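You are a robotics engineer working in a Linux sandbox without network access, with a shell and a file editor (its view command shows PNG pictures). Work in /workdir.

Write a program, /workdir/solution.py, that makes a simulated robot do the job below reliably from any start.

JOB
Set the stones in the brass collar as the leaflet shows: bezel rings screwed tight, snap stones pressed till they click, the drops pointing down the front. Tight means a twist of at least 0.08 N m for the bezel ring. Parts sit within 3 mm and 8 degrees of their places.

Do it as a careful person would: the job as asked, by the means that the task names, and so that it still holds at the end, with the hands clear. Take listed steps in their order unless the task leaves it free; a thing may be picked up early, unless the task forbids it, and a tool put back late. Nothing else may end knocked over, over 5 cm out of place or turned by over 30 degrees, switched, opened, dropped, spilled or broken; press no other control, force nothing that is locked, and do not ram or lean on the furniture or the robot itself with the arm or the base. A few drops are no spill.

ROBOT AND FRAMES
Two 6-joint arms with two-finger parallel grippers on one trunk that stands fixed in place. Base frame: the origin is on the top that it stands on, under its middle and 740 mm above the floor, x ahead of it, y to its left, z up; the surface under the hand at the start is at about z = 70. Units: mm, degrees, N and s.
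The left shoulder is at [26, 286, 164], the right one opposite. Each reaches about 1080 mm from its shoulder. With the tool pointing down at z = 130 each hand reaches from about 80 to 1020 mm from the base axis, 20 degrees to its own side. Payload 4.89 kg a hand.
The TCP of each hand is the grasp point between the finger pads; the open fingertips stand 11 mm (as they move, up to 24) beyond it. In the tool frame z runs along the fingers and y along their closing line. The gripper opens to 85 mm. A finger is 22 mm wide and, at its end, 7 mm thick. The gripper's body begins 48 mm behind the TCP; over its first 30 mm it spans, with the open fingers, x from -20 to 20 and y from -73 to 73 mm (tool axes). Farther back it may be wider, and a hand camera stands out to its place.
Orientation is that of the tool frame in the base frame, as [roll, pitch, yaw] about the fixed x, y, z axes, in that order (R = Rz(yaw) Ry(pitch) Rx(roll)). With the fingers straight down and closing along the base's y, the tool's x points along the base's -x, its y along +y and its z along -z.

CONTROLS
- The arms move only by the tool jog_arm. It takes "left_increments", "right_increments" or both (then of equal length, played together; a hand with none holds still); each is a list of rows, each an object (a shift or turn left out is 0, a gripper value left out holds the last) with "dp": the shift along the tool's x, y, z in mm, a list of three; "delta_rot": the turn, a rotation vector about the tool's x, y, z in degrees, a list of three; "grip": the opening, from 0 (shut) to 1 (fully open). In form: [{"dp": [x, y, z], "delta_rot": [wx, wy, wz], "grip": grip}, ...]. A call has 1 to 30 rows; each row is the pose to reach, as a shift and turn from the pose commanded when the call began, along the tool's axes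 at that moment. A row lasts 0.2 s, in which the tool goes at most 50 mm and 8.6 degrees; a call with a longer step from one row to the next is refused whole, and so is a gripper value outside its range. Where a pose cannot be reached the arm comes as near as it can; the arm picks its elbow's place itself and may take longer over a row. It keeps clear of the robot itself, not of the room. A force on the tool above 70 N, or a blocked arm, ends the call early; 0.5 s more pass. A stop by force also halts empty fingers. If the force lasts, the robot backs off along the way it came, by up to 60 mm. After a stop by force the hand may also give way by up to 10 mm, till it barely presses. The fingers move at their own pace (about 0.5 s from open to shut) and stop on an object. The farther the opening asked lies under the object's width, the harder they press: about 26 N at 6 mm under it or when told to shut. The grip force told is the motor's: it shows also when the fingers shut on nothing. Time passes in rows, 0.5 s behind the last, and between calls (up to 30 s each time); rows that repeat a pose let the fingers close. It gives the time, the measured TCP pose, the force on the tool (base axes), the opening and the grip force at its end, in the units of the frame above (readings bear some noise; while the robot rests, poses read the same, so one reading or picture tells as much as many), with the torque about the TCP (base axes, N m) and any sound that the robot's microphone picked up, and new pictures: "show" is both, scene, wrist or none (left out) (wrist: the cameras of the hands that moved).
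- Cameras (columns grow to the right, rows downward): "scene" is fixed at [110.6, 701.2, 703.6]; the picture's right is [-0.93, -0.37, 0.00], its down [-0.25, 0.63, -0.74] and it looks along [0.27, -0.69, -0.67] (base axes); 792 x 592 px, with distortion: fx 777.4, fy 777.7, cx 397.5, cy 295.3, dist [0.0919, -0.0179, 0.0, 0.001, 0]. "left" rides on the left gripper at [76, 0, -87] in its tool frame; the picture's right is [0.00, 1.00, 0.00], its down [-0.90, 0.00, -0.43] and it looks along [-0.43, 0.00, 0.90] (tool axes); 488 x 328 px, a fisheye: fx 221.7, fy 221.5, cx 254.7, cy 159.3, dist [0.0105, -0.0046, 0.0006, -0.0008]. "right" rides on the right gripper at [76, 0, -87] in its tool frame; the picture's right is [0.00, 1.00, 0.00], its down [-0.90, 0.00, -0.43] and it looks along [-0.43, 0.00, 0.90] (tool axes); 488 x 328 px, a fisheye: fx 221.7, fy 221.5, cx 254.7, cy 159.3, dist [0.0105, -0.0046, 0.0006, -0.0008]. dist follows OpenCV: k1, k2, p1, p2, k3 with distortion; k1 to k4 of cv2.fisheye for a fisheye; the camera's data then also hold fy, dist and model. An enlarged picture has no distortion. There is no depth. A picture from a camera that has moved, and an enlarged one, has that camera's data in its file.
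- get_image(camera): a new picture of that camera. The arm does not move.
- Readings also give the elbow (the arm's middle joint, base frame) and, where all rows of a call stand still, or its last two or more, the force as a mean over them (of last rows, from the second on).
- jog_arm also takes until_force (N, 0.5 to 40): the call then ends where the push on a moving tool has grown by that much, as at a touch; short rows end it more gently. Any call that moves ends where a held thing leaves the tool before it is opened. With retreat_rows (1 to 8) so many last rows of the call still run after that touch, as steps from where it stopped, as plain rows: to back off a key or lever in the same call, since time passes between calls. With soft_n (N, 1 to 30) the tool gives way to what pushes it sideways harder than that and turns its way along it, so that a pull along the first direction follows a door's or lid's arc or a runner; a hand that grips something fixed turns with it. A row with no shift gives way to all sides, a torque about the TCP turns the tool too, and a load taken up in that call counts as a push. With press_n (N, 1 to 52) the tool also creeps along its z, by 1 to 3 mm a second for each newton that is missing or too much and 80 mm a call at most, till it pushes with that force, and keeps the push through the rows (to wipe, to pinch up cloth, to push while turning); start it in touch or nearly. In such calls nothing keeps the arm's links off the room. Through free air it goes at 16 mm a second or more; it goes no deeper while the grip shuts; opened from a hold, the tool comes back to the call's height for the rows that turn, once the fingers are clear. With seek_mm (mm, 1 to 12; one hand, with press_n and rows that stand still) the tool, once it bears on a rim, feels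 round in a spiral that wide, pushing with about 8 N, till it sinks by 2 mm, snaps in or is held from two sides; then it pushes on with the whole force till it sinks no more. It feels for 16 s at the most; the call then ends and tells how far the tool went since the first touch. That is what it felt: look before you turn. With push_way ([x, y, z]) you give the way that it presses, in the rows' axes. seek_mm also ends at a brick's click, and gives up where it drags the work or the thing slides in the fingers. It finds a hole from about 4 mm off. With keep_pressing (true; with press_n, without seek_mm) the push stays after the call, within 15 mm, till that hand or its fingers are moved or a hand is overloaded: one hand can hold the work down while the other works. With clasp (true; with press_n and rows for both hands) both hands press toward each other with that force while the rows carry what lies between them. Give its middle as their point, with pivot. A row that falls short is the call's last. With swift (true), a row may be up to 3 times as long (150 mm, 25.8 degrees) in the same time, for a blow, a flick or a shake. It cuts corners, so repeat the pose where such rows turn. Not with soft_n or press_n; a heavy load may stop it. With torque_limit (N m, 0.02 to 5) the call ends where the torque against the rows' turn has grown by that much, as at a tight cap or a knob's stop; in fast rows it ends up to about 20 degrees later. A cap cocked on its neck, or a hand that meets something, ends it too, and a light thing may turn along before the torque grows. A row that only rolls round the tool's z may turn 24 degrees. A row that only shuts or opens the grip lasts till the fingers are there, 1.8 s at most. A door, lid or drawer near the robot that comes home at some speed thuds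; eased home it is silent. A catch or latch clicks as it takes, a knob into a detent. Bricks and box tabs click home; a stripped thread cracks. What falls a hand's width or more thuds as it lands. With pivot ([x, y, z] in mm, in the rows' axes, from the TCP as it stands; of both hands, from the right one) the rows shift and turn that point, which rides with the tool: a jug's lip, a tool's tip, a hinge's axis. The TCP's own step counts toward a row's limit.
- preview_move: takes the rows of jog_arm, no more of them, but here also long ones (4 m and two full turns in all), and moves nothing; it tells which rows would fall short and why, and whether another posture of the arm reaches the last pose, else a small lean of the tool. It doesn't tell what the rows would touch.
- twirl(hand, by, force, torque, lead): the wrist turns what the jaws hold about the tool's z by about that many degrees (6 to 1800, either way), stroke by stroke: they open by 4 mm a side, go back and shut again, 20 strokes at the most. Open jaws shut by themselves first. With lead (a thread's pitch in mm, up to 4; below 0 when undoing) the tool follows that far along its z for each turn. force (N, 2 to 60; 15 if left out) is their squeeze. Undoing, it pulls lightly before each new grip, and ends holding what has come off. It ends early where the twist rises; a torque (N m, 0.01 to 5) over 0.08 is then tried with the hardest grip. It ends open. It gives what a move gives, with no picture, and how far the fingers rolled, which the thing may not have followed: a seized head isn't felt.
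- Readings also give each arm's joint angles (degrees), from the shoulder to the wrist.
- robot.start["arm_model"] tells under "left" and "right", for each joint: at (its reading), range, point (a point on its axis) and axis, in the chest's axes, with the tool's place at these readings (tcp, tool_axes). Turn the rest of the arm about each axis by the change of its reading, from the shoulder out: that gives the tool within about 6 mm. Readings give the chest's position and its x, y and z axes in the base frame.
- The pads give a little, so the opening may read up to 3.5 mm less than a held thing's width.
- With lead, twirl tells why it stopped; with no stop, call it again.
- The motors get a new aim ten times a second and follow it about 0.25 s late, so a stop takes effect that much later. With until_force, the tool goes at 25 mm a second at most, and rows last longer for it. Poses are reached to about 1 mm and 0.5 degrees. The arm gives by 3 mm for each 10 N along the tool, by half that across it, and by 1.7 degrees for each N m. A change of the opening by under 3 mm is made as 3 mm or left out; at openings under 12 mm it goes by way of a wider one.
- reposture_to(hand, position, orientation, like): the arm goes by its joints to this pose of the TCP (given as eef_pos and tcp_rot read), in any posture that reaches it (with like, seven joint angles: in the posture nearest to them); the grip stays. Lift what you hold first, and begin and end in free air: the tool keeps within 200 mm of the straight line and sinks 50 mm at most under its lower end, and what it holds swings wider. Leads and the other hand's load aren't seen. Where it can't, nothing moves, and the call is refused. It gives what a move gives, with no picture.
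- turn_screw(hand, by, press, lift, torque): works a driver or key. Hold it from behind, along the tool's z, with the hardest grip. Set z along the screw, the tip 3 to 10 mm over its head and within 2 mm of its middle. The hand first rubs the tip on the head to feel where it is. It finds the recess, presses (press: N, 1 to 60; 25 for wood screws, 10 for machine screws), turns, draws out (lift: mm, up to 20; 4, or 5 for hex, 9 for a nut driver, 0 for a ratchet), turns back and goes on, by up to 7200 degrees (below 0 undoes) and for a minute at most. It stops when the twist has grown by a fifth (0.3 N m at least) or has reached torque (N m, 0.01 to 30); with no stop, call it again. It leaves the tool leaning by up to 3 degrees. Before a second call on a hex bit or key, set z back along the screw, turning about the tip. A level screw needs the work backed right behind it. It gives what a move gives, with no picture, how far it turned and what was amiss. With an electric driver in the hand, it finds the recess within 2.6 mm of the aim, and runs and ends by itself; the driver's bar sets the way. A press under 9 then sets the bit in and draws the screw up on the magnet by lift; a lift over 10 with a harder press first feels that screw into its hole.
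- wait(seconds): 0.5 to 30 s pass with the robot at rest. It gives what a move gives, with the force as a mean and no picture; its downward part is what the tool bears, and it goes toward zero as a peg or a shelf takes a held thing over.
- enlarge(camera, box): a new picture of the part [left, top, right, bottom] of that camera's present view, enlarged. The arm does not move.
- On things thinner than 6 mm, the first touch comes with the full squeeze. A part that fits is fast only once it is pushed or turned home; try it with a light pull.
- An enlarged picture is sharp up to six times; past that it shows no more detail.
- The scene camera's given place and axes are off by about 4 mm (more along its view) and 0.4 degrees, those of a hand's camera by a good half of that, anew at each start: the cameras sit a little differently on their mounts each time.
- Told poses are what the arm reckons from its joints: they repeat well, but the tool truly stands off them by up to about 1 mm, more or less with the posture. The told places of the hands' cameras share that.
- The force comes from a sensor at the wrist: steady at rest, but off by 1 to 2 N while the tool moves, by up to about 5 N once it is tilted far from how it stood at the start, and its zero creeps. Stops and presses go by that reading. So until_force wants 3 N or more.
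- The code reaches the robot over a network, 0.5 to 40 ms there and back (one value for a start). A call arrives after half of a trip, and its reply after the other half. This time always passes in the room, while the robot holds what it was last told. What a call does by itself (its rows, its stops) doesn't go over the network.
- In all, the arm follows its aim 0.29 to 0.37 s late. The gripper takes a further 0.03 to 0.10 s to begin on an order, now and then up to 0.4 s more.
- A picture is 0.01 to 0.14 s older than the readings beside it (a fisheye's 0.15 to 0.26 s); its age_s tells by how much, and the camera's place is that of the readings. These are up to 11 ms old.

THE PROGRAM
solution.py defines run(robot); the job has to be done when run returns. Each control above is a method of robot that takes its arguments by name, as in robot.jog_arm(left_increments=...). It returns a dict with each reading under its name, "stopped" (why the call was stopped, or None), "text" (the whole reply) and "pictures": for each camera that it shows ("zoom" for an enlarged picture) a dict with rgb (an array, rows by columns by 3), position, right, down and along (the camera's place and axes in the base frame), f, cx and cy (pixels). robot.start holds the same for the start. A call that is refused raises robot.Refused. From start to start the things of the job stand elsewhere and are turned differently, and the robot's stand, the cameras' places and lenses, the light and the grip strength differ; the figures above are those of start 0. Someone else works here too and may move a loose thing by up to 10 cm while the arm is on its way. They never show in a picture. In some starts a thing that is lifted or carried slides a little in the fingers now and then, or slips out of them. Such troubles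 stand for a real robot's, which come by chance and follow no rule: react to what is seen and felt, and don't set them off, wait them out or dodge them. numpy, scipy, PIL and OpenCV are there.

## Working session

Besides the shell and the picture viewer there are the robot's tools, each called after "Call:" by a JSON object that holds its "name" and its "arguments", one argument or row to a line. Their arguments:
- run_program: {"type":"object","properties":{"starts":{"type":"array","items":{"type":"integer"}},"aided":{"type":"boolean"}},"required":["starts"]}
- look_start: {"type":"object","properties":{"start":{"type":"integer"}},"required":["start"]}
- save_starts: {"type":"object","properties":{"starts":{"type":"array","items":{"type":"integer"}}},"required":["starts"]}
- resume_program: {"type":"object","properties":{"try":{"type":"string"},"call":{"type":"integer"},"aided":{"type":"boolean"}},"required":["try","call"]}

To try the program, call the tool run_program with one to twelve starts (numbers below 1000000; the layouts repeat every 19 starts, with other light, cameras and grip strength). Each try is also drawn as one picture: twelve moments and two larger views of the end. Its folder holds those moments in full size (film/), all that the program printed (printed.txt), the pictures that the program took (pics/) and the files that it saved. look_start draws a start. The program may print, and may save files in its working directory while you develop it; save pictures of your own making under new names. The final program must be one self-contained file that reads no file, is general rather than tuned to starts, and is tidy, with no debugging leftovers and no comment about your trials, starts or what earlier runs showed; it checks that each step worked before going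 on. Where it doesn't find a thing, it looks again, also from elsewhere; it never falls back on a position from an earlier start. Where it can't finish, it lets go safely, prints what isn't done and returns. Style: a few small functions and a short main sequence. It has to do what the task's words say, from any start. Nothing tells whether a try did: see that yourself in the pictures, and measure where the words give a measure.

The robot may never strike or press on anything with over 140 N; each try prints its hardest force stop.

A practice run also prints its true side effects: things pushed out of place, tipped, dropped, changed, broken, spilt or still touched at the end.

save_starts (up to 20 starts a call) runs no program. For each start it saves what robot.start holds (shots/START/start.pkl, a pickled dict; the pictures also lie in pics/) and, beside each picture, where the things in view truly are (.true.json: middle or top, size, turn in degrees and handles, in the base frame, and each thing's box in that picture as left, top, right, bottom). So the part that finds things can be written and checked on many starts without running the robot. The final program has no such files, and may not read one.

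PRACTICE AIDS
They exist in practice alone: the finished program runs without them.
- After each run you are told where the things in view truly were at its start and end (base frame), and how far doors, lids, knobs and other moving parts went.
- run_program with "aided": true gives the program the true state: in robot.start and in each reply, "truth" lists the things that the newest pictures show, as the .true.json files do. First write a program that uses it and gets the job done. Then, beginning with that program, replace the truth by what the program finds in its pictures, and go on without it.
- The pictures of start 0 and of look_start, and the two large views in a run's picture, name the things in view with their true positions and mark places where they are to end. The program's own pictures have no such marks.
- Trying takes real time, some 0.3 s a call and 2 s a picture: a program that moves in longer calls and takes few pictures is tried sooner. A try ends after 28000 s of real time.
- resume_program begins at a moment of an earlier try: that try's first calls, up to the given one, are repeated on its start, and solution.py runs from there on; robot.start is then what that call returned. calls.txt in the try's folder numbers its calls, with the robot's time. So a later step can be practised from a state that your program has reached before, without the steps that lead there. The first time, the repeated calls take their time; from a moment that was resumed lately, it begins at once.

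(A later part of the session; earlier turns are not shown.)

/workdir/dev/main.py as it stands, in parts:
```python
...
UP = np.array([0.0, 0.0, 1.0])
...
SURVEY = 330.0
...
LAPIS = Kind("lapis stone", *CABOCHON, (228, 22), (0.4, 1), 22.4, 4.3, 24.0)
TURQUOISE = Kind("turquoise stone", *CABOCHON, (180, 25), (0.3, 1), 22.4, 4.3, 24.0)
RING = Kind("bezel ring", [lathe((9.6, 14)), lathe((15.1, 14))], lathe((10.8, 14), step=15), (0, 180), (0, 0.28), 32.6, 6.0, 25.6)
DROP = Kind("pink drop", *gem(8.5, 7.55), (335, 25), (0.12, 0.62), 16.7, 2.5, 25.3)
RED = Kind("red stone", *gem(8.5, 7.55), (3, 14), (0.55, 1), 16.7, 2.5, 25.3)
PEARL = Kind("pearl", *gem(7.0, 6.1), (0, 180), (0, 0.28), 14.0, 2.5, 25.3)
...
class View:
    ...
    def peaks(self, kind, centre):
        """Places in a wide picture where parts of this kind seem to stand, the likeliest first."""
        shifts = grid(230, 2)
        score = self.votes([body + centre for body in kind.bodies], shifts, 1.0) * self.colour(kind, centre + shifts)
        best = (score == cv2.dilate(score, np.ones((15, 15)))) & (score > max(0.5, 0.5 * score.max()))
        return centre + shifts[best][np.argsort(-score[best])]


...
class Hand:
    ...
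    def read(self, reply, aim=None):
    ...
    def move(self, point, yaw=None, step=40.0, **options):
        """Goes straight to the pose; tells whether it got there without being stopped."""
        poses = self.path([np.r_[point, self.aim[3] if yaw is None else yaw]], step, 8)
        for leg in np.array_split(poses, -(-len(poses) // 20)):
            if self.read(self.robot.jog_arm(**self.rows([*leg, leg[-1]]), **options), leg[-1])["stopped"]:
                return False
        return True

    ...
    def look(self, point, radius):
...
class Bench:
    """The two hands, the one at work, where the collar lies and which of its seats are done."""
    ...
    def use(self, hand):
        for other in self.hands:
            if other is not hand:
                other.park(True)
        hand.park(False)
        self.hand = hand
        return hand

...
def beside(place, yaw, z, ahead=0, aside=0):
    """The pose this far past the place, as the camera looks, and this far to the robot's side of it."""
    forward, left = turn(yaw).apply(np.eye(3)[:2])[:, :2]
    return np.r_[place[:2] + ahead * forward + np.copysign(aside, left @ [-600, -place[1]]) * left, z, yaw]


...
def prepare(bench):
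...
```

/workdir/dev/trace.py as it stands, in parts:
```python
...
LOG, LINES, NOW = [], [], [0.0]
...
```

```bash
cd /workdir; ls; ls dev runs; cat dev/main.py
```

```text
dev
pics
runs
shots
solution.py
start0
dev:
base.py
core.py
dbg.py
m8.npy
main.py
mont.py
obs.pkl
off.py
t1.py
t2.py
t3.py
t4.py
t5.py
t6.py
t7.py
trace.py
v.py
vis.py
x1.py

runs:
002_start1
003_start2
004_start2
005_start2
006_start2
007_start2
008_start7
009_start7
010_start7
011_start7
012_start7
013_start7
014_start7
015_start7
016_start0
017_start0
017_start1
018_start114
018_start116
018_start117
018_start118
018_start119
018_start120
019_start117
"""Sets the stones, bezel rings and snap stones in the brass collar, in the leaflet's order.

Lengths are in mm and angles in degrees. A pose is (x, y, z, yaw) with the fingers pointing down;
at yaw 0 they close along y and the hand camera is on the robot's side of them.
"""
import re
from dataclasses import dataclass

import cv2
import numpy as np
from scipy.optimize import least_squares
from scipy.spatial.transform import Rotation

UP = np.array([0.0, 0.0, 1.0])
CAMERA_AT = np.array([76.0, 0.0, -87.0])
CAMERA_AXES = Rotation.from_matrix(np.array([[0, 1, 0], [-0.9028, 0, -0.4301], [-0.4301, 0, 0.9028]]).T)
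FULL_GAP = 85.0
FINGER = 24.0                    # fingertips beyond the TCP when nearly shut
CARRY = 76.0                     # TCP height at which a held part clears everything on the collar
SURVEY = 330.0
LEVELS = (4.0, 0.0, 21.0, 24.0, 28.0)    # tray floor, table, board, collar, neck form
PLATE, STUD_TOP = 24.0, 28.0
STATIONS = ((300, 280), (300, -280), (300, 0), (380, 400), (380, -400), (380, 140), (380, -140), (230, 140), (230, -140))
PICK_YAWS = (0, -45, 45, -90, -135, 90, -160, -185, -210)
NUDGES = ((0, 0), (1.2, 0), (-1.2, 0), (0, 1.2), (0, -1.2))
TRIES = 7


class Trouble(Exception):
    """A step did not work."""


# ---------------------------------------------------------------- shapes of the things

def turn(yaw):
    return Rotation.from_euler("z", yaw, degrees=True)


def down(yaw):
    return turn(yaw) * Rotation.from_euler("y", 180, degrees=True)


def wrap(angle):
    return (angle + 180) % 360 - 180


def lathe(*profile, step=5):
    a = np.radians(np.arange(0, 360, step))
    return np.vstack([np.c_[r * np.cos(a), r * np.sin(a), np.full(a.size, h)] for r, h in profile])


def dome(radius, foot, top):
    return [(radius * np.cos(a), foot + (top - foot) * np.sin(a)) for a in np.radians(np.arange(0, 91, 15))]


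def gem(rim, radius):
    bodies = [lathe((rim, 8), *dome(radius, 8, 12.5)), lathe(*dome(radius, 8, 12.5))]
    return bodies, lathe(*dome(radius, 8, 12.5)[3:5], step=30)


@dataclass(frozen=True, eq=False)
class Kind:
    name: str
    bodies: list         # convex solids whose outlines show in a picture, from the middle of the foot
    skin: np.ndarray     # points at which the colour is read
    hue: tuple           # middle and spread
    saturation: tuple    # least and most
    width: float
    clearance: float     # of the fingertips over the foot
    rest: float          # height of the foot when the part lies on its seat


@dataclass(frozen=True, eq=False)
class Seat:
    name: str
    kind: Kind
    place: tuple         # on the collar, whose front is -x
    yaws: tuple          # of the hand, with which the fingers clear the neighbours


CABOCHON = [lathe((11.2, 0), *dome(11.2, 8.5, 15))], lathe(*dome(11.2, 8.5, 15)[3:5], step=30)
LAPIS = Kind("lapis stone", *CABOCHON, (228, 22), (0.4, 1), 22.4, 4.3, 24.0)
TURQUOISE = Kind("turquoise stone", *CABOCHON, (180, 25), (0.3, 1), 22.4, 4.3, 24.0)
RING = Kind("bezel ring", [lathe((9.6, 14)), lathe((15.1, 14))], lathe((10.8, 14), step=15), (0, 180), (0, 0.28), 32.6, 6.0, 25.6)
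DROP = Kind("pink drop", *gem(8.5, 7.55), (335, 25), (0.12, 0.62), 16.7, 2.5, 25.3)
RED = Kind("red stone", *gem(8.5, 7.55), (3, 14), (0.55, 1), 16.7, 2.5, 25.3)
PEARL = Kind("pearl", *gem(7.0, 6.1), (0, 180), (0, 0.28), 14.0, 2.5, 25.3)
DROP_TIP = [np.array([(-tip, 0, 8), (-x, y, 8), (-x, -y, 8)]) for tip, x, y in ((15.6, 6.0, 5.9), (14.5, 5.6, 5.2))]
STUD = [lathe((1.63, 0)), lathe((2.8, -1.2))]
NECK = np.array([34.6, 0, 0])    # the middle of the collar's opening
COLLAR = [lathe((63.5, 0)), (lathe((1, 0))[12:61] * [92.5, 96.5, 0]) + [-45.6, 0, 0]]
NECK_FORM = (62, 0)

CUPS = (("middle", (-61.24, 0)), ("left", (-42.9, 56.45)), ("right", (-42.9, -56.45)))
SIDES = (("left", 1), ("right", -1))
STUD_SEATS = (
    [Seat(side, DROP, (-81.27, 34.42 * s), tuple(k - a * s for k in (0, 180) for a in (18, 9, 25))) for side, s in SIDES]
    + [Seat(side, RED, (-8.68, 75.39 * s), (0,)) for side, s in SIDES]
    + [Seat(side, PEARL, (19.96, 76.63 * s), (-90, 90)) for side, s in SIDES])
SEATS = ([Seat(name, kind, place, (0,)) for (name, place), kind in zip(CUPS, (LAPIS, TURQUOISE, TURQUOISE))]
         + [Seat(name, RING, place, (0,)) for name, place in CUPS] + STUD_SEATS)


def on_collar(collar, place, z=STUD_TOP):
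    """A place on the collar (x, y, yaw) in the base frame."""
    return turn(collar[2]).apply([*place, 0]) + [*collar[:2], z]


# ---------------------------------------------------------------- seeing

def grid(reach, step):
    g = np.arange(-round(reach / step), round(reach / step) + 1) * step
    return np.stack(np.meshgrid(g, g, [0.0], indexing="ij"), axis=-1)[:, :, 0]


class View:
    """An enlarged, undistorted picture with the place and axes of its camera."""

    def __init__(self, picture, position, axes):
        self.rgb = picture["rgb"].astype(np.float32)
        self.f, self.centre = picture["f"], np.array([picture["cx"], picture["cy"]])
        self.position, self.axes = position, axes.as_matrix()

    def project(self, points):
        local = (points - self.position) @ self.axes
        return self.centre + self.f * local[..., :2] / local[..., 2:]

    def sample(self, image, points):
        pixels = self.project(points).astype(np.float32)
        flat = pixels.reshape(-1, 2)
        values = cv2.remap(image, np.resize(flat, (len(flat) // 1000 + 1, 1000, 2)), None, cv2.INTER_LINEAR)
        return values.reshape(-1, image.shape[2])[:len(flat)].reshape(*pixels.shape[:-1], -1)

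    def outline(self, body, count=40):
        """Points along the body's outline, and the outline's direction in the picture at each."""
        hull = body[cv2.convexHull(self.project(body).astype(np.float32), returnPoints=False)[:, 0]]
        length = np.r_[0, np.cumsum(np.linalg.norm(np.diff(self.project(np.vstack([hull, hull[0]])), axis=0), axis=1))]
        spots = np.arange(count) / count + np.array([[0], [0.01], [-0.01]])
        points, ahead, behind = np.stack([np.interp(spots, length[:-1] / length[-1], c, period=1) for c in hull.T], -1)
        along = self.project(ahead) - self.project(behind)
        return points, (along / np.linalg.norm(along, axis=1, keepdims=True)).astype(np.float32)

    def votes(self, bodies, shifts, blur):
        """How well the bodies' outlines lie on edges of the picture, for each shift."""
        sigma = max(0.9, blur * self.f / np.linalg.norm(bodies[0].mean(0) - self.position))
        image = cv2.GaussianBlur(np.sqrt(self.rgb), (0, 0), sigma)
        slopes = [cv2.Sobel(image, -1, *way) * (sigma / 8) for way in ((1, 0), (0, 1))]
        total = 0
        for body in bodies:
            points, along = self.outline(body)
            du, dv = (self.sample(slope, points + shifts[..., None, :]) for slope in slopes)
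            a, b = along[:, :1], along[:, 1:]
            edge = np.linalg.norm(du * b - dv * a, axis=-1) - np.linalg.norm(du * a + dv * b, axis=-1)
            total = total + 1 / (np.sqrt(np.maximum(edge, 0)).mean(-1) + 1e-6)
        return len(bodies) / total

    def fit(self, bodies, guess, reach):
        """The place near the guess, at its height, where the outlines fit best, and their votes there."""
        place, step = np.array(guess, float), max(reach / 25, 0.15)
        while True:
            shifts = grid(reach, step).reshape(-1, 3)
            votes = self.votes([body + place for body in bodies], shifts, 0.7 * step)
            place = place + shifts[votes.argmax()]
            if step < 0.05:
                return place, votes.max()
            reach, step = 1.5 * step, step / 4

    def matches(self, kind, points):
        """Whether each point has the kind's colour."""
        rgb = self.sample(self.rgb / 255, points)
        hue, saturation, value = np.moveaxis(cv2.cvtColor(rgb.reshape(-1, 1, 3), cv2.COLOR_RGB2HSV).reshape(rgb.shape), -1, 0)
        return ((np.abs(wrap(hue - kind.hue[0])) <= kind.hue[1]) & (value > 0.03)
                & (saturation >= kind.saturation[0]) & (saturation <= kind.saturation[1]))

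    def colour(self, kind, places):
        """The share of a part's skin that has the kind's colour, for each place."""
        return self.matches(kind, kind.skin + places[..., None, :]).mean(-1)

    def part(self, kind, guess, reach):
        """Where a part of this kind stands near the guess, or None. A grey one needs a clearer outline."""
        place, votes = self.fit(kind.bodies, guess, reach)
        return place if votes > (0.35 if kind.saturation[0] else 0.55) and self.colour(kind, place) > 0.5 else None

    def spin(self, bodies, place, yaws, blur):
        """The votes and the yaw with which the outlines fit best, turned about this place."""
        return max((self.votes([turn(yaw).apply(body) + place for body in bodies], np.zeros(3), blur), yaw) for yaw in yaws)

    def heading(self, place):
        """By how much the drop at this place is turned from pointing along -x."""
        around = lathe((9.5, 8.5), (10.5, 8.5), (11.5, 8.5))
        x, y, _ = self.matches(DROP, place + around) @ around
        return wrap(self.spin(DROP_TIP, place, np.degrees(np.arctan2(-y, -x)) + np.arange(-15, 15, 0.5), 0.2)[1])

    def peaks(self, kind, centre):
        """Places in a wide picture where parts of this kind seem to stand, the likeliest first."""
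        shifts = grid(230, 2)
        score = self.votes([body + centre for body in kind.bodies], shifts, 1.0) * self.colour(kind, centre + shifts)
        best = (score == cv2.dilate(score, np.ones((15, 15)))) & (score > max(0.5, 0.5 * score.max()))
        return centre + shifts[best][np.argsort(-score[best])]


# ---------------------------------------------------------------- moving

class Hand:
    """One arm: its measured pose, its commanded pose (aim) and its camera."""

    def __init__(self, robot, side, sign):
        self.robot, self.side, self.sign = robot, side, sign
        self.lens = robot.start["pictures"][side]
        self.mount = np.zeros(6)
        self.parked = self.holding = self.clicked = False
        self.read(robot.start)

    def read(self, reply, aim=None):
        self.at = np.array(reply[self.side + "_eef_pos"], float)
        self.axes = Rotation.from_euler("xyz", reply[self.side + "_tcp_rot"], degrees=True)
        self.gap = reply[self.side + "_finger_gap"]
        self.clicked |= bool(re.search(r"heard:.*(snap|click)", reply["text"]))
        if aim is not None and not reply["stopped"] and np.linalg.norm(aim[:3] - self.at) < 1.3:
            self.aim, self.aim_axes = aim, down(aim[3])
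        else:
            joints = reply[self.side + "_joint angles"]
            wound = self.sign * (joints[6] - joints[0])
            yaw = (self.axes * down(0).inv()).as_euler("zyx", degrees=True)[0]
            self.aim, self.aim_axes = np.r_[self.at, wound + wrap(yaw - wound)], self.axes
        return reply

    def wound(self, yaw):
        """The same yaw, within the wrist's range."""
        return wrap(yaw + 50 * self.sign) - 50 * self.sign

    def path(self, stops, step, sweep):
        poses = [self.aim]
        for stop in stops:
            change = stop - poses[-1]
            count = int(np.ceil(max(np.linalg.norm(change[:3]) / step, abs(change[3]) / sweep, 1)))
            poses += list(np.linspace(poses[-1], stop, count + 1)[1:])
        return poses[1:]

    def rows(self, poses, **more):
        back = self.aim_axes.inv()
        return {self.side + "_increments": [
            dict(dp=back.apply(pose[:3] - self.aim[:3]).tolist(),
                 delta_rot=(back * down(pose[3])).as_rotvec(degrees=True).tolist(), **more) for pose in poses]}

    def reaches(self, stops):
        return "fall short" not in self.robot.preview_move(**self.rows(self.path(stops, 150, 60)))["text"]

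    def move(self, point, yaw=None, step=40.0, **options):
        """Goes straight to the pose; tells whether it got there without being stopped."""
        poses = self.path([np.r_[point, self.aim[3] if yaw is None else yaw]], step, 8)
        for leg in np.array_split(poses, -(-len(poses) // 20)):
            if self.read(self.robot.jog_arm(**self.rows([*leg, leg[-1]]), **options), leg[-1])["stopped"]:
                return False
        return True

    def go(self, point, yaw=None, **options):
        if not self.move(point, yaw, **options) or np.linalg.norm(point - self.at) > 3.5:
            raise Trouble("the hand did not get where it was sent")

    def rise(self, z=CARRY):
        for _ in range(3):
            if self.at[2] < z - 2:
                self.move([*self.aim[:2], z], step=15)

    def touch(self, z):
        """Sinks slowly, to this height at the most; tells whether it met something."""
        return not self.move([*self.aim[:2], z], step=1.0, until_force=4)

    def grip(self, gap):
        self.read(self.robot.jog_arm(**self.rows([self.aim] * 3, grip=gap / FULL_GAP)), self.aim)

    def point(self, local):
        return self.at + self.axes.apply(local)

    def centre(self, local, target):
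        """Brings a point that rides with the hand straight over the target."""
        for _ in range(4):
            miss = (target - self.point(local)) * [1, 1, 0]
            if np.linalg.norm(miss) < 0.3:
                return
            self.go(self.aim[:3] + 0.6 * miss)

    def park(self, parked):
        """Folds the arm out of the other's way, or brings it out again."""
        if parked != self.parked:
            if not self.parked:
                self.rise()
            self.move((300, 280 * self.sign, SURVEY), 0)
            if parked:
                self.move((130, 190 * self.sign, 590), 0)
            self.parked = parked

    def camera(self, at, axes, mount):
        return at + axes.apply(CAMERA_AT + mount[:3]), axes * Rotation.from_rotvec(mount[3:], degrees=True) * CAMERA_AXES

    def look(self, point, radius):
        position, axes = self.camera(self.at, self.axes, self.mount)
        ray = axes.inv().apply(point - position)
        aside = max(np.hypot(*ray[:2]), 1e-6)
        middle = np.array([self.lens["cx"], self.lens["cy"]]) + self.lens["f"] * np.arctan2(aside, ray[2]) * ray[:2] / aside
        half = np.clip(self.lens["f"] * np.arctan(radius / np.linalg.norm(ray)), 30, 150)
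        middle = np.clip(middle, half, np.array(self.lens["rgb"].shape[1::-1]) - half)
        box = [int(edge) for edge in np.r_[middle - half, middle + half]]
        return View(self.robot.enlarge(camera=self.side, box=box)["pictures"]["zoom"], position, axes)


class Bench:
    """The two hands, the one at work, where the collar lies and which of its seats are done."""

    def __init__(self, robot):
        self.hands = [Hand(robot, side, sign) for side, sign in SIDES]
        self.hand = self.hands[0]
        self.collar = np.array([300.0, 0.0, 0.0])
        self.done = set()

    def nearest(self, y):
        return self.hands[::1 if y >= 0 else -1]

    def use(self, hand):
        for other in self.hands:
            if other is not hand:
                other.park(True)
        hand.park(False)
        self.hand = hand
        return hand

    def open_seats(self, seats):
        return [seat for seat in seats if seat not in self.done]


# ---------------------------------------------------------------- the collar

def find_collar(bench):
    """Finds the collar roughly, by its outline, from high above."""
    hand = bench.hand
    for station in sorted(STATIONS, key=lambda s: np.hypot(*(s - bench.collar[:2])))[:4]:
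        hand.move((*station, SURVEY), 0)
        centre = np.array([*station, PLATE])
        view = hand.look(centre, 200)
        neck = view.fit(COLLAR[:1], centre, 170)[0]
        votes, yaw = view.spin(COLLAR, neck, range(-60, 61), 1.0)
        if votes > 0.6:
            bench.collar = np.r_[(neck - turn(yaw).apply(NECK))[:2], yaw]
            return
    raise Trouble("the collar is not to be seen")


def sight_studs(hand, collar, seats):
    """Takes one picture of these seats; gives it and the places of the studs found in it."""
    places = np.array([on_collar(collar, seat.place) for seat in seats])
    middle = (places.min(0) + places.max(0)) / 2
    view = hand.look(middle, np.abs(places - middle).max() + 25)
    fits = [view.fit(STUD, place, 11) for place in places]
    return view, [(seat, place) for seat, (place, votes) in zip(seats, fits) if votes > 0.6]


def calibrate(bench):
    """Works out how the camera sits on the hand, and the collar's pose, from the studs seen four ways."""
    hand, seen = bench.hand, []

    def misses(x):
        out = [x[:3] * 0.01, x[3:6] * 0.1]
        for at, axes, place, ray in seen:
            position, camera = hand.camera(at, axes, x[:6])
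            local = camera.inv().apply(on_collar(x[6:], place) - position)
            out.append(local[:2] - ray[:2] * local[2] / ray[2])
        return np.concatenate(out)

    for x, y, z, yaw in ((10, 45, 138, 0), (-10, -45, 128, 0), (-30, -20, 138, -90), (-50, 20, 138, -180)):
        hand.go(on_collar(bench.collar, (x, y * hand.sign), z), yaw * hand.sign)
        for group in (STUD_SEATS[:2], STUD_SEATS[2::2], STUD_SEATS[3::2]):
            view, studs = sight_studs(hand, bench.collar, group)
            seen += [(hand.at, hand.axes, seat.place, (place - view.position) @ view.axes) for seat, place in studs]
        result = least_squares(misses, np.r_[hand.mount, bench.collar], loss="soft_l1", f_scale=0.2)
        hand.mount, bench.collar = result.x[:6], result.x[6:]
    if len(seen) < 16 or np.percentile(np.abs(result.fun), 85) > 0.4:
        hand.mount = np.zeros(6)
        raise Trouble("the studs seen do not agree")


def locate(bench):
    """Renews the collar's pose from the bare studs that the hand does not hide; tells whether it could."""
    hand = bench.hand
    local = lambda seat: hand.axes.inv().apply(on_collar(bench.collar, seat.place) - hand.at)
    seats = [seat for seat in bench.open_seats(STUD_SEATS) if 0 < local(seat)[0] < 115 and abs(local(seat)[1]) < 110]
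    studs = sight_studs(hand, bench.collar, seats)[1] if seats else []

    def misses(collar):
        return np.r_[np.ravel([(on_collar(collar, seat.place) - place)[:2] for seat, place in studs]),
                     0.02 * (collar[2] - bench.collar[2])]

    result = least_squares(misses, bench.collar, loss="soft_l1", f_scale=0.2)
    if np.sum(np.hypot(*result.fun[:-1].reshape(-1, 2).T) < 0.8) <= len(seats) / 2:
        return False
    bench.collar = result.x
    return True


def overlook(bench):
    """Holds the camera over the whole collar and locates it, searching for it if it has been moved."""
    for _ in range(3):
        bench.hand.go(on_collar(bench.collar, (28, 0), 125), bench.collar[2])
        if locate(bench):
            return
        find_collar(bench)
    raise Trouble("the collar's studs are not to be seen")


# ---------------------------------------------------------------- fetching a part

def search(bench, kind, near):
    """Yields places and headings of loose parts of this kind, looking from one station after another."""
    taken = [on_collar(bench.collar, seat.place) for seat in bench.done]
    distance = lambda place: np.hypot(*np.subtract(place[:2], near[:2]))
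    for station in sorted(STATIONS[:3], key=distance) + sorted(STATIONS[3:], key=distance):
        hand = bench.use(bench.nearest(station[1])[0])
        hand.move((*station, SURVEY), 0)
        centre = np.array([*station, LEVELS[0]])
        view = hand.look(centre, 200)
        for place in sorted(view.peaks(kind, centre)[:4], key=distance):
            on_plate = view.position + (place - view.position) * (view.position[2] - PLATE) / (view.position[2] - place[2])
            if all(np.hypot(*(on_plate - other)[:2]) > 10 for other in taken):
                yield place, view.heading(view.fit(kind.bodies, place, 3)[0]) if kind is DROP else 0


def beside(place, yaw, z, ahead=0, aside=0):
    """The pose this far past the place, as the camera looks, and this far to the robot's side of it."""
    forward, left = turn(yaw).apply(np.eye(3)[:2])[:, :2]
    return np.r_[place[:2] + ahead * forward + np.copysign(aside, left @ [-600, -place[1]]) * left, z, yaw]


def looks_at(place, yaw):
    return [beside(place, yaw, 115, 25, 70), beside(place, yaw, CARRY)]


def choose_grip(bench, seat, place, heading, attempt):
    """Brings out a hand that reaches both part and seat; gives its yaws at the two."""
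    target = on_collar(bench.collar, seat.place)
    for hand in bench.nearest(place[1]):
        bench.use(hand)
        for offset in np.roll(seat.yaws, -attempt):
            last = hand.wound(bench.collar[2] + offset)
            for yaw in [heading + offset] if seat.kind is DROP else np.roll(PICK_YAWS, -attempt) * hand.sign:
                yaw = hand.wound(yaw)
                if hand.reaches([*looks_at(place, yaw), beside(place, yaw, 30), beside(place, yaw, CARRY),
                                 beside(target, last, CARRY, 35), beside(target, last, 50)]):
                    return yaw, last
    return None


def measure(hand, kind, rough, yaw):
    """Looks at a part from two poses, which tells on what level it stands; gives its place and the nearer view."""
    views, found = [], []
    for pose in looks_at(rough, yaw):
        hand.go(pose[:3], yaw)
        views.append(hand.look(rough + 14 * UP, 42))
    for level in LEVELS:
        far = views[0].part(kind, (*rough[:2], level), 18)
        near = None if far is None else views[1].part(kind, far, 8)
        if near is not None:
            found.append((np.linalg.norm(near - far), near))
    miss, place = min(found, key=lambda item: item[0], default=(np.inf, None))
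    return (place if miss < 1.5 else None), views[1]


def pick_up(hand, kind, place, yaw):
    """Grips the part and lifts it; gives the middle of its foot in the tool frame."""
    hand.grip(kind.width + 11)
    hand.go([*place[:2], CARRY], yaw)
    hand.go([*place[:2], place[2] + FINGER + kind.clearance], step=4, until_force=5)
    hand.grip(0)
    if abs(hand.gap - kind.width) > 2:
        hand.grip(kind.width + 11)
        raise Trouble("the fingers did not close on it")
    hand.holding = True
    foot = hand.axes.inv().apply(place - hand.at) * [1, 0, 1]
    hand.rise()
    return foot


def fetch(bench, seat, near, attempt):
    """Finds a part for the seat and takes it; gives its foot in the tool frame and the hand's yaw at the seat."""
    kind = seat.kind
    for rough, heading in search(bench, kind, near):
        yaws = choose_grip(bench, seat, rough, heading, attempt)
        if yaws is None:
            continue
        place, view = measure(bench.hand, kind, rough, yaws[0])
        if place is None:
            continue
        twist = wrap(view.heading(place) - heading) if kind is DROP else 0
        if abs(twist) < 20:
            return pick_up(bench.hand, kind, place, yaws[0] + twist), yaws[1]
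    raise Trouble("none is to be seen within reach")


# ---------------------------------------------------------------- setting a part

def lower_onto(bench, seat, foot, yaw):
    """Carries the held part to its seat and lowers it till it lies in it."""
    hand, kind = bench.hand, seat.kind
    for nudge in NUDGES:
        hand.go(beside(on_collar(bench.collar, seat.place), yaw, CARRY, 35)[:3], yaw, step=25)
        if not locate(bench):
            raise Trouble("the collar has been moved")
        view = hand.look(hand.point(foot) + 8 * UP, 24)
        held = view.part(kind, hand.point(foot), 6)
        if held is None:
            raise Trouble("it does not sit well in the fingers")
        foot = hand.axes.inv().apply(held - hand.at)
        if kind is DROP:
            yaw += wrap(bench.collar[2] - view.heading(held))
        target = on_collar(bench.collar, np.add(seat.place, nudge))
        hand.go([*(target - down(yaw).apply(foot))[:2], CARRY], yaw)
        if hand.move([*hand.aim[:2], STUD_TOP + 3 + foot[2]], step=4, until_force=4):
            hand.centre(foot, target)
            if hand.touch(kind.rest - 3 + foot[2]) and abs(hand.point(foot)[2] - kind.rest) < 1.2:
                return
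        hand.rise()
    raise Trouble("it does not go into its seat")


def let_go(hand, kind):
    hand.grip(kind.width + 7)
    hand.holding = False
    hand.rise()


def seated(bench, seat):
    """Where the part lies on its seat, a drop pointing to the front; None if it does not."""
    target = on_collar(bench.collar, seat.place, seat.kind.rest)
    view = bench.hand.look(target + 8 * UP, 26)
    place = view.part(seat.kind, target, 5)
    if place is None or np.linalg.norm(place - target) > 2.5:
        return None
    return None if seat.kind is DROP and abs(wrap(view.heading(place) - bench.collar[2])) > 4 else place


def screw_tight(hand, place):
    hand.grip(RING.width + 8)
    hand.go([*place[:2], CARRY])
    hand.go([*place[:2], place[2] + FINGER + RING.clearance], step=4, until_force=5)
    reply = hand.read(hand.robot.twirl(hand=hand.side, by=1100, force=25, torque=0.16, lead=0.85))
    hand.rise()
    if "twist" not in (reply["stopped"] or ""):
        raise Trouble("it does not get tight")


def press_home(hand, place):
    """Presses on the stone's top with the shut fingers, harder each time, till it clicks."""
    hand.grip(0)
    hand.go([*place[:2], 66])
    hand.touch(57)
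    for force in (24, 36, 50):
        if not hand.clicked:
            hand.read(hand.robot.jog_arm(**hand.rows([hand.aim] * 8), press_n=force))
    hand.rise()
    if not hand.clicked:
        raise Trouble("it does not click")


def put_aside(bench, kind):
    """Sets what the hand still holds down on the neck form."""
    hand = bench.hand
    if hand.holding and hand.gap > kind.width / 2:
        hand.rise()
        hand.move(on_collar(bench.collar, NECK_FORM, CARRY), step=25)
        hand.touch(FINGER)
    let_go(hand, kind)


def set_part(bench, seat):
    """Fills one seat, starting afresh whenever a step goes wrong."""
    kind = seat.kind
    near = (300, -280 if kind in (DROP, RED, PEARL) else 280)
    for attempt in range(TRIES):
        try:
            overlook(bench)
            place = seated(bench, seat) if attempt else None
            if place is None:
                foot, yaw = fetch(bench, seat, near, attempt)
                bench.hand.clicked = False
                lower_onto(bench, seat, foot, yaw)
                let_go(bench.hand, kind)
                place = seated(bench, seat)
            if place is None:
                raise Trouble("it does not lie on its seat")
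            if kind is RING:
                screw_tight(bench.hand, place)
            elif seat in STUD_SEATS:
                press_home(bench.hand, place)
            bench.done.add(seat)
            return
        except Trouble as trouble:
            print(f"{seat.name} {kind.name}: {trouble}")
            put_aside(bench, kind)
            near = bench.hand.at
    raise Trouble(f"giving up on the {seat.name} {kind.name}")


def prepare(bench):
    for hand in bench.hands:
        hand.move([min(hand.at[0], 380), *hand.at[1:]], 0)
    for hand in bench.hands[::-1]:
        bench.use(hand)
        find_collar(bench)
        calibrate(bench)


def run(robot):
    bench = Bench(robot)
    try:
        prepare(bench)
        for seat in SEATS:
            set_part(bench, seat)
    except (Trouble, robot.Refused) as trouble:
        print(f"Stopped: {trouble}")
    bench.hand.park(True)
    for seat in bench.open_seats(SEATS):
        print(f"Not done: {seat.name} {seat.kind.name}")
```

```bash
cd /workdir; cat dev/trace.py; cat dev/off.py; cat dev/v.py; cat dev/x1.py
```

```text
# ---- development trace
import pickle, sys, time, traceback
np.set_printoptions(precision=2, suppress=True, linewidth=250)
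LOG, LINES, NOW = [], [], [0.0]
def note(*a):
    LINES.append('%6.1f ' % NOW[0] + ' '.join(str(x) for x in a))
_read = Hand.read
def read(self, reply, aim=None):
    NOW[0] = reply['time']
    r = _read(self, reply, aim)
    ex = ' | '.join(l for l in reply['text'].split('\n') if l.startswith(('heard', 'stopped', 'fingers', 'strokes')))
    ex = ex.replace("the force on the tool changed by as much as was asked; the commanded pose now lies on the row's line, as far along as the tool got", 'TOUCH')
    f = sys._getframe(1); who = []
    while f and len(who) < 4: who.append(f.f_code.co_name); f = f.f_back
    if ex or who[0] in ('grip', 'press_home') or (aim is not None and np.linalg.norm(aim[:3] - self.at) > 3):
        note('  ', self.side[0], '<'.join(who), self.at, 'yaw %.1f' % self.aim[3], 'gap', self.gap, 'F', reply[self.side + '_contact_force'], ex, '' if aim is None or reply['stopped'] else 'off %.1f' % np.linalg.norm(aim[:3] - self.at))
    return r
Hand.read = read
_look = Hand.look
def look(self, point, radius):
    v = _look(self, point, radius); v.n = len(LOG)
    LOG.append(dict(tag=sys._getframe(1).f_code.co_name, P=np.array(point, float), side=self.side, png=cv2.imencode('.png', v.rgb.astype(np.uint8))[1], pic=dict(f=v.f, cx=v.centre[0], cy=v.centre[1]), at=self.at, axes=self.axes.as_matrix(), gap=self.gap, mount=self.mount.copy(), t=NOW[0]))
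    return v
Hand.look = look
_part = View.part
def part(self, kind, guess, reach):
    r = _part(self, kind, guess, reach)
    p, s = self.fit(kind.bodies, guess, reach)
    note('   part #%d' % self.n, sys._getframe(1).f_code.co_name, kind.name, p, 'd', (p - guess)[:2], 'votes %.2f col %.2f' % (s, self.colour(kind, p)), 'head %.1f' % self.heading(p) if kind is DROP else '', 'NONE' if r is None else '')
    LOG[self.n].setdefault('fits', []).append((kind.name, p))
    return r
View.part = part
_peaks = View.peaks
def peaks(self, kind, centre):
    r = _peaks(self, kind, centre)
    note('   peaks #%d' % self.n, kind.name, [(p[:2].tolist(), round(float(self.votes([b + p for b in kind.bodies], np.zeros(3), 1.0)), 2), round(float(self.colour(kind, p)), 2)) for p in r[:6]])
    return r
View.peaks = peaks
_touch = Hand.touch
def touch(self, z):
    r = _touch(self, z)
    loc = sys._getframe(1).f_locals
    if 'foot' in loc and 'target' in loc: note('   DEPTH', loc['kind'].name, self.point(loc['foot'])[2].round(2), 'xy', (self.point(loc['foot']) - loc['target'])[:2])
    return r
Hand.touch = touch
def wrap_fn(name, fmt):
    fn = globals()[name]
    def w(*a, **k):
        r = fn(*a, **k); note(name, fmt(a, r)); return r
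    globals()[name] = w
wrap_fn('find_collar', lambda a, r: a[0].collar)
wrap_fn('calibrate', lambda a, r: (a[0].hand.mount, a[0].collar))
wrap_fn('locate', lambda a, r: (r, a[0].hand.side, a[0].collar, len(LOG) - 1))
wrap_fn('choose_grip', lambda a, r: (a[0].hand.side, r))
wrap_fn('pick_up', lambda a, r: r)
wrap_fn('set_part', lambda a, r: 'DONE %s %s\n' % (a[1].name, a[1].kind.name))
_print = print
def print(*a):
    note('PRINT', *a); _print('%.0f' % NOW[0], *a)
_run = run
def run(robot):
    t = time.time()
    try:
        _run(robot)
    except Exception:
        print(traceback.format_exc())
    _print('sim %.0f s, real %.0f s, %d pictures' % (NOW[0], time.time() - t, len(LOG)))
    open('trace.txt', 'w').write('\n'.join(LINES)); pickle.dump(dict(log=LOG), open('log.pkl', 'wb'))
import pickle,sys; sys.path.insert(0,'/workdir/dev')
import numpy as np, cv2
from main import *
np.set_printoptions(precision=2,suppress=True,linewidth=200)
def load(p):
    import glob
    L=pickle.load(open(glob.glob(f'/workdir/runs/{p}*/log.pkl')[0],'rb'))['log']
    for e in L:
        if 'png' in e: e['pic']['rgb']=cv2.imdecode(e['png'],1)
    return L
def view(e,mount=None):
    return View(e['pic'],*Hand.camera(None,e['at'],Rotation.from_matrix(e['axes']),e['mount'] if mount is None else mount))
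def draw(v,bodies,col=(0,255,0),im=None,n=40):
    im=v.rgb.astype(np.uint8) if im is None else im
    for b in bodies:
        for u,w in v.project(v.outline(b,n)[0]):
            cv2.circle(im,(int(round(u*16)),int(round(w*16))),12,col,-1,cv2.LINE_AA,4)
    return im
def sheet(ims,cols,path='/workdir/pics/a.png',scale=1):
    ims=[cv2.resize(i,None,fx=scale,fy=scale,interpolation=cv2.INTER_AREA) for i in ims]
    h=max(i.shape[0] for i in ims); w=max(i.shape[1] for i in ims)
    W=np.zeros((h*((len(ims)+cols-1)//cols),w*cols,3),np.uint8)
    for j,i in enumerate(ims): W[j//cols*h:j//cols*h+i.shape[0],j%cols*w:j%cols*w+i.shape[1]]=i
    cv2.imwrite(path,W[...,::-1])
KINDS=[LAPIS,TURQUOISE,RING,DROP,RED,PEARL]
from off import *
L=load(sys.argv[1]); ims=[]
for i in map(int,sys.argv[2:]):
    e=L[i]; v=view(e); im=v.rgb.astype(np.uint8)
    for name,p in e.get('fits',[])[:1]:
        im=draw(v,[b+p for k in KINDS if k.name==name for b in k.bodies],im=im,n=20)
    cv2.putText(im,f"{i} {e['tag']} t={e.get('t',0)}",(4,18),0,0.6,(0,255,0),2); ims.append(im)
n=len(ims); sheet(ims,min(n,5),scale=1 if n<=3 else 0.7)


np.set_printoptions(precision=1, suppress=True, linewidth=250)
def run(robot):
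    b = Bench(robot)
    for h in b.hands: h.move([380, *h.at[1:]], 0)
    L = b.use(b.hands[0])
    def sync(p, yaw=0):
        r = robot.reposture_to(hand='left', position=list(map(float, p)), orientation=down(yaw).as_euler('xyz', degrees=True).tolist(), like=L.last['left_joint angles'])
        rd(L, r, np.r_[p, yaw]); print('sync', r['time'], L.at - p, r['stopped'])
    _r = Hand.read
    def rd(self, reply, aim=None):
        _r(self, reply, aim); self.last = reply
        if aim is not None and self is L: self.aim, self.aim_axes = aim, down(aim[3])
        return reply
    L.last = robot.wait(seconds=0.5); print(L.last['time'])
    Hand.read = rd
    sync(np.array([300., 280, 330]))
    def mv(p, **k):
        L.move(p, 0, **k); return (L.at - p), (L.axes * down(0).inv()).as_rotvec(degrees=True)
    for P in ([437, 166], [290, 310], [300, -100], [244, -294]):
        P = np.array(P, float)
        out = [mv(np.r_[P + [25, -70], 115]), mv(np.r_[P - [2, 1], 76]), mv(np.r_[P, 76]), mv(np.r_[P, 50], step=4, until_force=5), mv(np.r_[P, 76], step=15), mv(np.r_[300., 280, 330])]
        print(P, *[o[0] for o in out], '|', max(np.linalg.norm(o[1]) for o in out).round(2))
    Hand.read = _r
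    L.move([300, -100, 200], 0); L.grip(28)
    for P in ([196, -390], [201, -417], [160, -340], [200, -460], [240, -480]):
        P = np.array(P, float); row = []
        for yaw in range(-230, 50, 20):
            ok = lambda *s: L.reaches([np.r_[P + [60, 80], 150, yaw], *s])
            f, l = turn(yaw).apply(np.eye(3)[:2])[:, :2]
            row.append('%d:%s' % (yaw, ''.join(c if ok(s) else '.' for c, s in zip('PHlr', (np.r_[P, 30, yaw], np.r_[P, 76, yaw], np.r_[P + 25 * f + 70 * l, 115, yaw], np.r_[P + 25 * f - 70 * l, 115, yaw])))))
        print(P, *row)
    print(robot.preview_move(**L.rows(L.path([np.r_[256, -310, 150, -135], np.r_[201, -417, 30, -135]], 150, 60)))['text'][:700])
```

```bash
cd /workdir; cp dev/main.py dev/main_v1.py; cat > dev/x2.py <<'EOF'

def _run(robot):
    b = Bench(robot)
    prepare(b)
    for hand, kinds, st in ((b.hands[0], (LAPIS, TURQUOISE, RING), (300, 280)), (b.hands[1], (DROP, RED, PEARL), (300, -280))):
        b.use(hand)
        hand.move((*st, SURVEY), 0)
        c = np.array([*st, 4.0]); v = hand.look(c, 200)
        for kind in kinds:
            for rough in v.peaks(kind, c)[:2 if kind is not LAPIS else 1]:
                hand.move((*st, SURVEY), 0)
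                for j, (z, ahead, aside) in enumerate(((115, 25, 70), (76, 0, 0), (76, 70, 60), (76, 0, 0), (76, 0, 80), (76, 90, 0))):
                    p = beside(rough, 0, z, ahead, aside)
                    hand.move(p[:3], 0)
                    if np.linalg.norm(hand.at - p[:3]) > 3: continue
                    for k in range(2):
                        a0 = hand.at
                        if k: hand.read(robot.wait(seconds=0.5), hand.aim)
                        hand.look(rough + 14 * UP, 42)
                        LOG[-1].update(kind=kind.name, rough=rough, j=j, k=k, creep=hand.at - a0)
EOF
cat dev/main.py dev/trace.py dev/x2.py > solution.py; ls runs/018_start116; sed -n 1,12p runs/018_start116/calls.txt
```

```text
calls.txt
film
film.png
log.pkl
pics
printed.txt
solution.py
trace.txt
1 2.4 s jog_arm
2 3.8 s jog_arm
3 5.2 s jog_arm
4 7.8 s jog_arm
5 10.0 s jog_arm
6 10.0 s enlarge
7 13.1 s jog_arm
8 13.1 s enlarge
9 13.3 s enlarge
10 13.5 s enlarge
11 15.1 s jog_arm
12 15.1 s enlarge
```

Call:
{"name": "run_program", "arguments": {
  "starts": [121,122,123]
}}

```text
start 121: the program ran to its end; ended at 267 s after 309 calls; force stops 0; side effects: none; picture: runs/020_start121/film.png
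truly, at the start (base frame, mm): turquoise stone middle [319.0, 171.0, 12.0], turned -109.0 degrees; lapis stone middle [404.0, 248.0, 12.0], turned -109.0 degrees; turquoise stone middle [335.0, 218.0, 12.0], turned -109.0 degrees; bezel ring middle [458.0, 234.0, 11.0], turned -109.0 degrees; bezel ring middle [440.0, 182.0, 11.0], turned -109.0 degrees; bezel ring middle [422.0, 130.0, 11.0], turned -109.0 degrees; pink drop snap stone middle [214.0, -247.0, 10.0], turned -85.0 degrees; pink drop snap stone middle [218.0, -297.0, 10.0], turned -85.0 degrees; red snap stone middle [225.0, -347.0, 10.0], turned -85.0 degrees; red snap stone middle [302.0, -240.0, 10.0], turned -85.0 degrees; pearl snap stone middle [306.0, -290.0, 10.0], turned -85.0 degrees; pearl snap stone middle [310.0, -340.0, 10.0], turned -85.0 degrees; leaflet middle [635.0, -46.0, 203.0], turned -90.0 degrees; stone tray middle [387.0, 200.0, 5.0], turned -109.0 degrees; amethyst stone middle [371.0, 153.0, 12.0], turned -109.0 degrees; jade stone middle [352.0, 266.0, 12.0], turned -109.0 degrees
truly, at the end (base frame, mm): turquoise stone middle [319.0, 171.0, 12.0], turned -109.0 degrees; lapis stone middle [404.0, 248.0, 12.0], turned -109.0 degrees; turquoise stone middle [335.0, 218.0, 12.0], turned -109.0 degrees; bezel ring middle [458.0, 234.0, 11.0], turned -109.0 degrees; bezel ring middle [440.0, 182.0, 11.0], turned -109.0 degrees; bezel ring middle [422.0, 130.0, 11.0], turned -109.0 degrees; pink drop snap stone middle [214.0, -247.0, 10.0], turned -85.0 degrees; pink drop snap stone middle [218.0, -297.0, 10.0], turned -85.0 degrees; red snap stone middle [225.0, -347.0, 10.0], turned -85.0 degrees; red snap stone middle [302.0, -240.0, 10.0], turned -85.0 degrees;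 pearl snap stone middle [306.0, -290.0, 10.0], turned -85.0 degrees; pearl snap stone middle [310.0, -340.0, 10.0], turned -85.0 degrees; setting tray middle [261.0, -294.0, 5.0], turned -85.0 degrees; brass collar middle [310.0, -50.0, 25.0], turned -90.0 degrees; leaflet middle [635.0, -46.0, 203.0], turned -90.0 degrees
sim 267 s, real 248 s, 148 pictures

start 122: the program ran to its end; ended at 263 s after 309 calls; force stops 0; side effects: none; picture: runs/020_start122/film.png
truly, at the start (base frame, mm): turquoise stone middle [208.0, 183.0, 12.0], turned -96.0 degrees; lapis stone middle [273.0, 277.0, 12.0], turned -96.0 degrees; turquoise stone middle [213.0, 233.0, 12.0], turned -96.0 degrees; bezel ring middle [329.0, 277.0, 11.0], turned -96.0 degrees; bezel ring middle [323.0, 222.0, 11.0], turned -96.0 degrees; bezel ring middle [318.0, 167.0, 11.0], turned -96.0 degrees; pink drop snap stone middle [258.0, -268.0, 10.0], turned -126.0 degrees; pink drop snap stone middle [229.0, -308.0, 10.0], turned -126.0 degrees; red snap stone middle [203.0, -351.0, 10.0], turned -126.0 degrees; red snap stone middle [330.0, -320.0, 10.0], turned -126.0 degrees; pearl snap stone middle [301.0, -360.0, 10.0], turned -126.0 degrees; pearl snap stone middle [272.0, -401.0, 10.0], turned -126.0 degrees; leaflet middle [633.0, 4.0, 203.0], turned -91.0 degrees; amethyst stone middle [263.0, 178.0, 12.0], turned -96.0 degrees; setting tray middle [264.0, -334.0, 5.0], turned -126.0 degrees; stone tray middle [268.0, 227.0, 5.0], turned -96.0 degrees
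truly, at the end (base frame, mm): turquoise stone middle [208.0, 183.0, 12.0], turned -96.0 degrees; lapis stone middle [273.0, 277.0, 12.0], turned -96.0 degrees; turquoise stone middle [213.0, 233.0, 12.0], turned -96.0 degrees; bezel ring middle [329.0, 277.0, 11.0], turned -96.0 degrees; bezel ring middle [323.0, 222.0, 11.0], turned -96.0 degrees; bezel ring middle [318.0, 167.0, 11.0], turned -96.0 degrees; pink drop snap stone middle [258.0, -268.0, 10.0], turned -126.0 degrees; pink drop snap stone middle [229.0, -308.0, 10.0], turned -126.0 degrees; red snap stone middle [203.0, -351.0, 10.0], turned -126.0 degrees; red snap stone middle [330.0, -320.0, 10.0], turned -126.0 degrees; pearl snap stone middle [301.0, -360.0, 10.0], turned -126.0 degrees; pearl snap stone middle [272.0, -401.0, 10.0], turned -126.0 degrees; setting tray middle [264.0, -334.0, 5.0], turned -126.0 degrees; brass collar middle [310.0, -50.0, 25.0], turned -90.0 degrees
sim 263 s, real 251 s, 148 pictures

start 123: the program ran to its end; ended at 255 s after 291 calls; force stops 0; side effects: none; picture: runs/020_start123/film.png
truly, at the start (base frame, mm): turquoise stone middle [202.0, 297.0, 12.0], turned -103.0 degrees; lapis stone middle [278.0, 382.0, 12.0], turned -103.0 degrees; turquoise stone middle [213.0, 345.0, 12.0], turned -103.0 degrees; bezel ring middle [333.0, 374.0, 11.0], turned -103.0 degrees; bezel ring middle [321.0, 320.0, 11.0], turned -103.0 degrees; bezel ring middle [309.0, 267.0, 11.0], turned -103.0 degrees; pink drop snap stone middle [122.0, -183.0, 10.0], turned -81.0 degrees; pink drop snap stone middle [129.0, -232.0, 10.0], turned -81.0 degrees; red snap stone middle [141.0, -281.0, 10.0], turned -81.0 degrees; red snap stone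 middle [210.0, -169.0, 10.0], turned -81.0 degrees; pearl snap stone middle [217.0, -219.0, 10.0], turned -81.0 degrees; pearl snap stone middle [225.0, -268.0, 10.0], turned -81.0 degrees; leaflet middle [637.0, 97.0, 203.0], turned -90.0 degrees; brass collar middle [310.0, 50.0, 25.0], turned -90.0 degrees; stone tray middle [266.0, 333.0, 5.0], turned -103.0 degrees; jade stone middle [224.0, 394.0, 12.0], turned -103.0 degrees
truly, at the end (base frame, mm): turquoise stone middle [202.0, 297.0, 12.0], turned -103.0 degrees; lapis stone middle [278.0, 382.0, 12.0], turned -103.0 degrees; turquoise stone middle [213.0, 345.0, 12.0], turned -103.0 degrees; bezel ring middle [333.0, 374.0, 11.0], turned -103.0 degrees; bezel ring middle [321.0, 320.0, 11.0], turned -103.0 degrees; bezel ring middle [309.0, 267.0, 11.0], turned -103.0 degrees; pink drop snap stone middle [122.0, -183.0, 10.0], turned -81.0 degrees; pink drop snap stone middle [129.0, -232.0, 10.0], turned -81.0 degrees; red snap stone middle [141.0, -281.0, 10.0], turned -81.0 degrees; red snap stone middle [210.0, -169.0, 10.0], turned -81.0 degrees; pearl snap stone middle [217.0, -219.0, 10.0], turned -81.0 degrees; pearl snap stone middle [225.0, -268.0, 10.0], turned -81.0 degrees; setting tray middle [173.0, -226.0, 5.0], turned -81.0 degrees; brass collar middle [310.0, 50.0, 25.0], turned -90.0 degrees
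sim 255 s, real 238 s, 136 pictures
```

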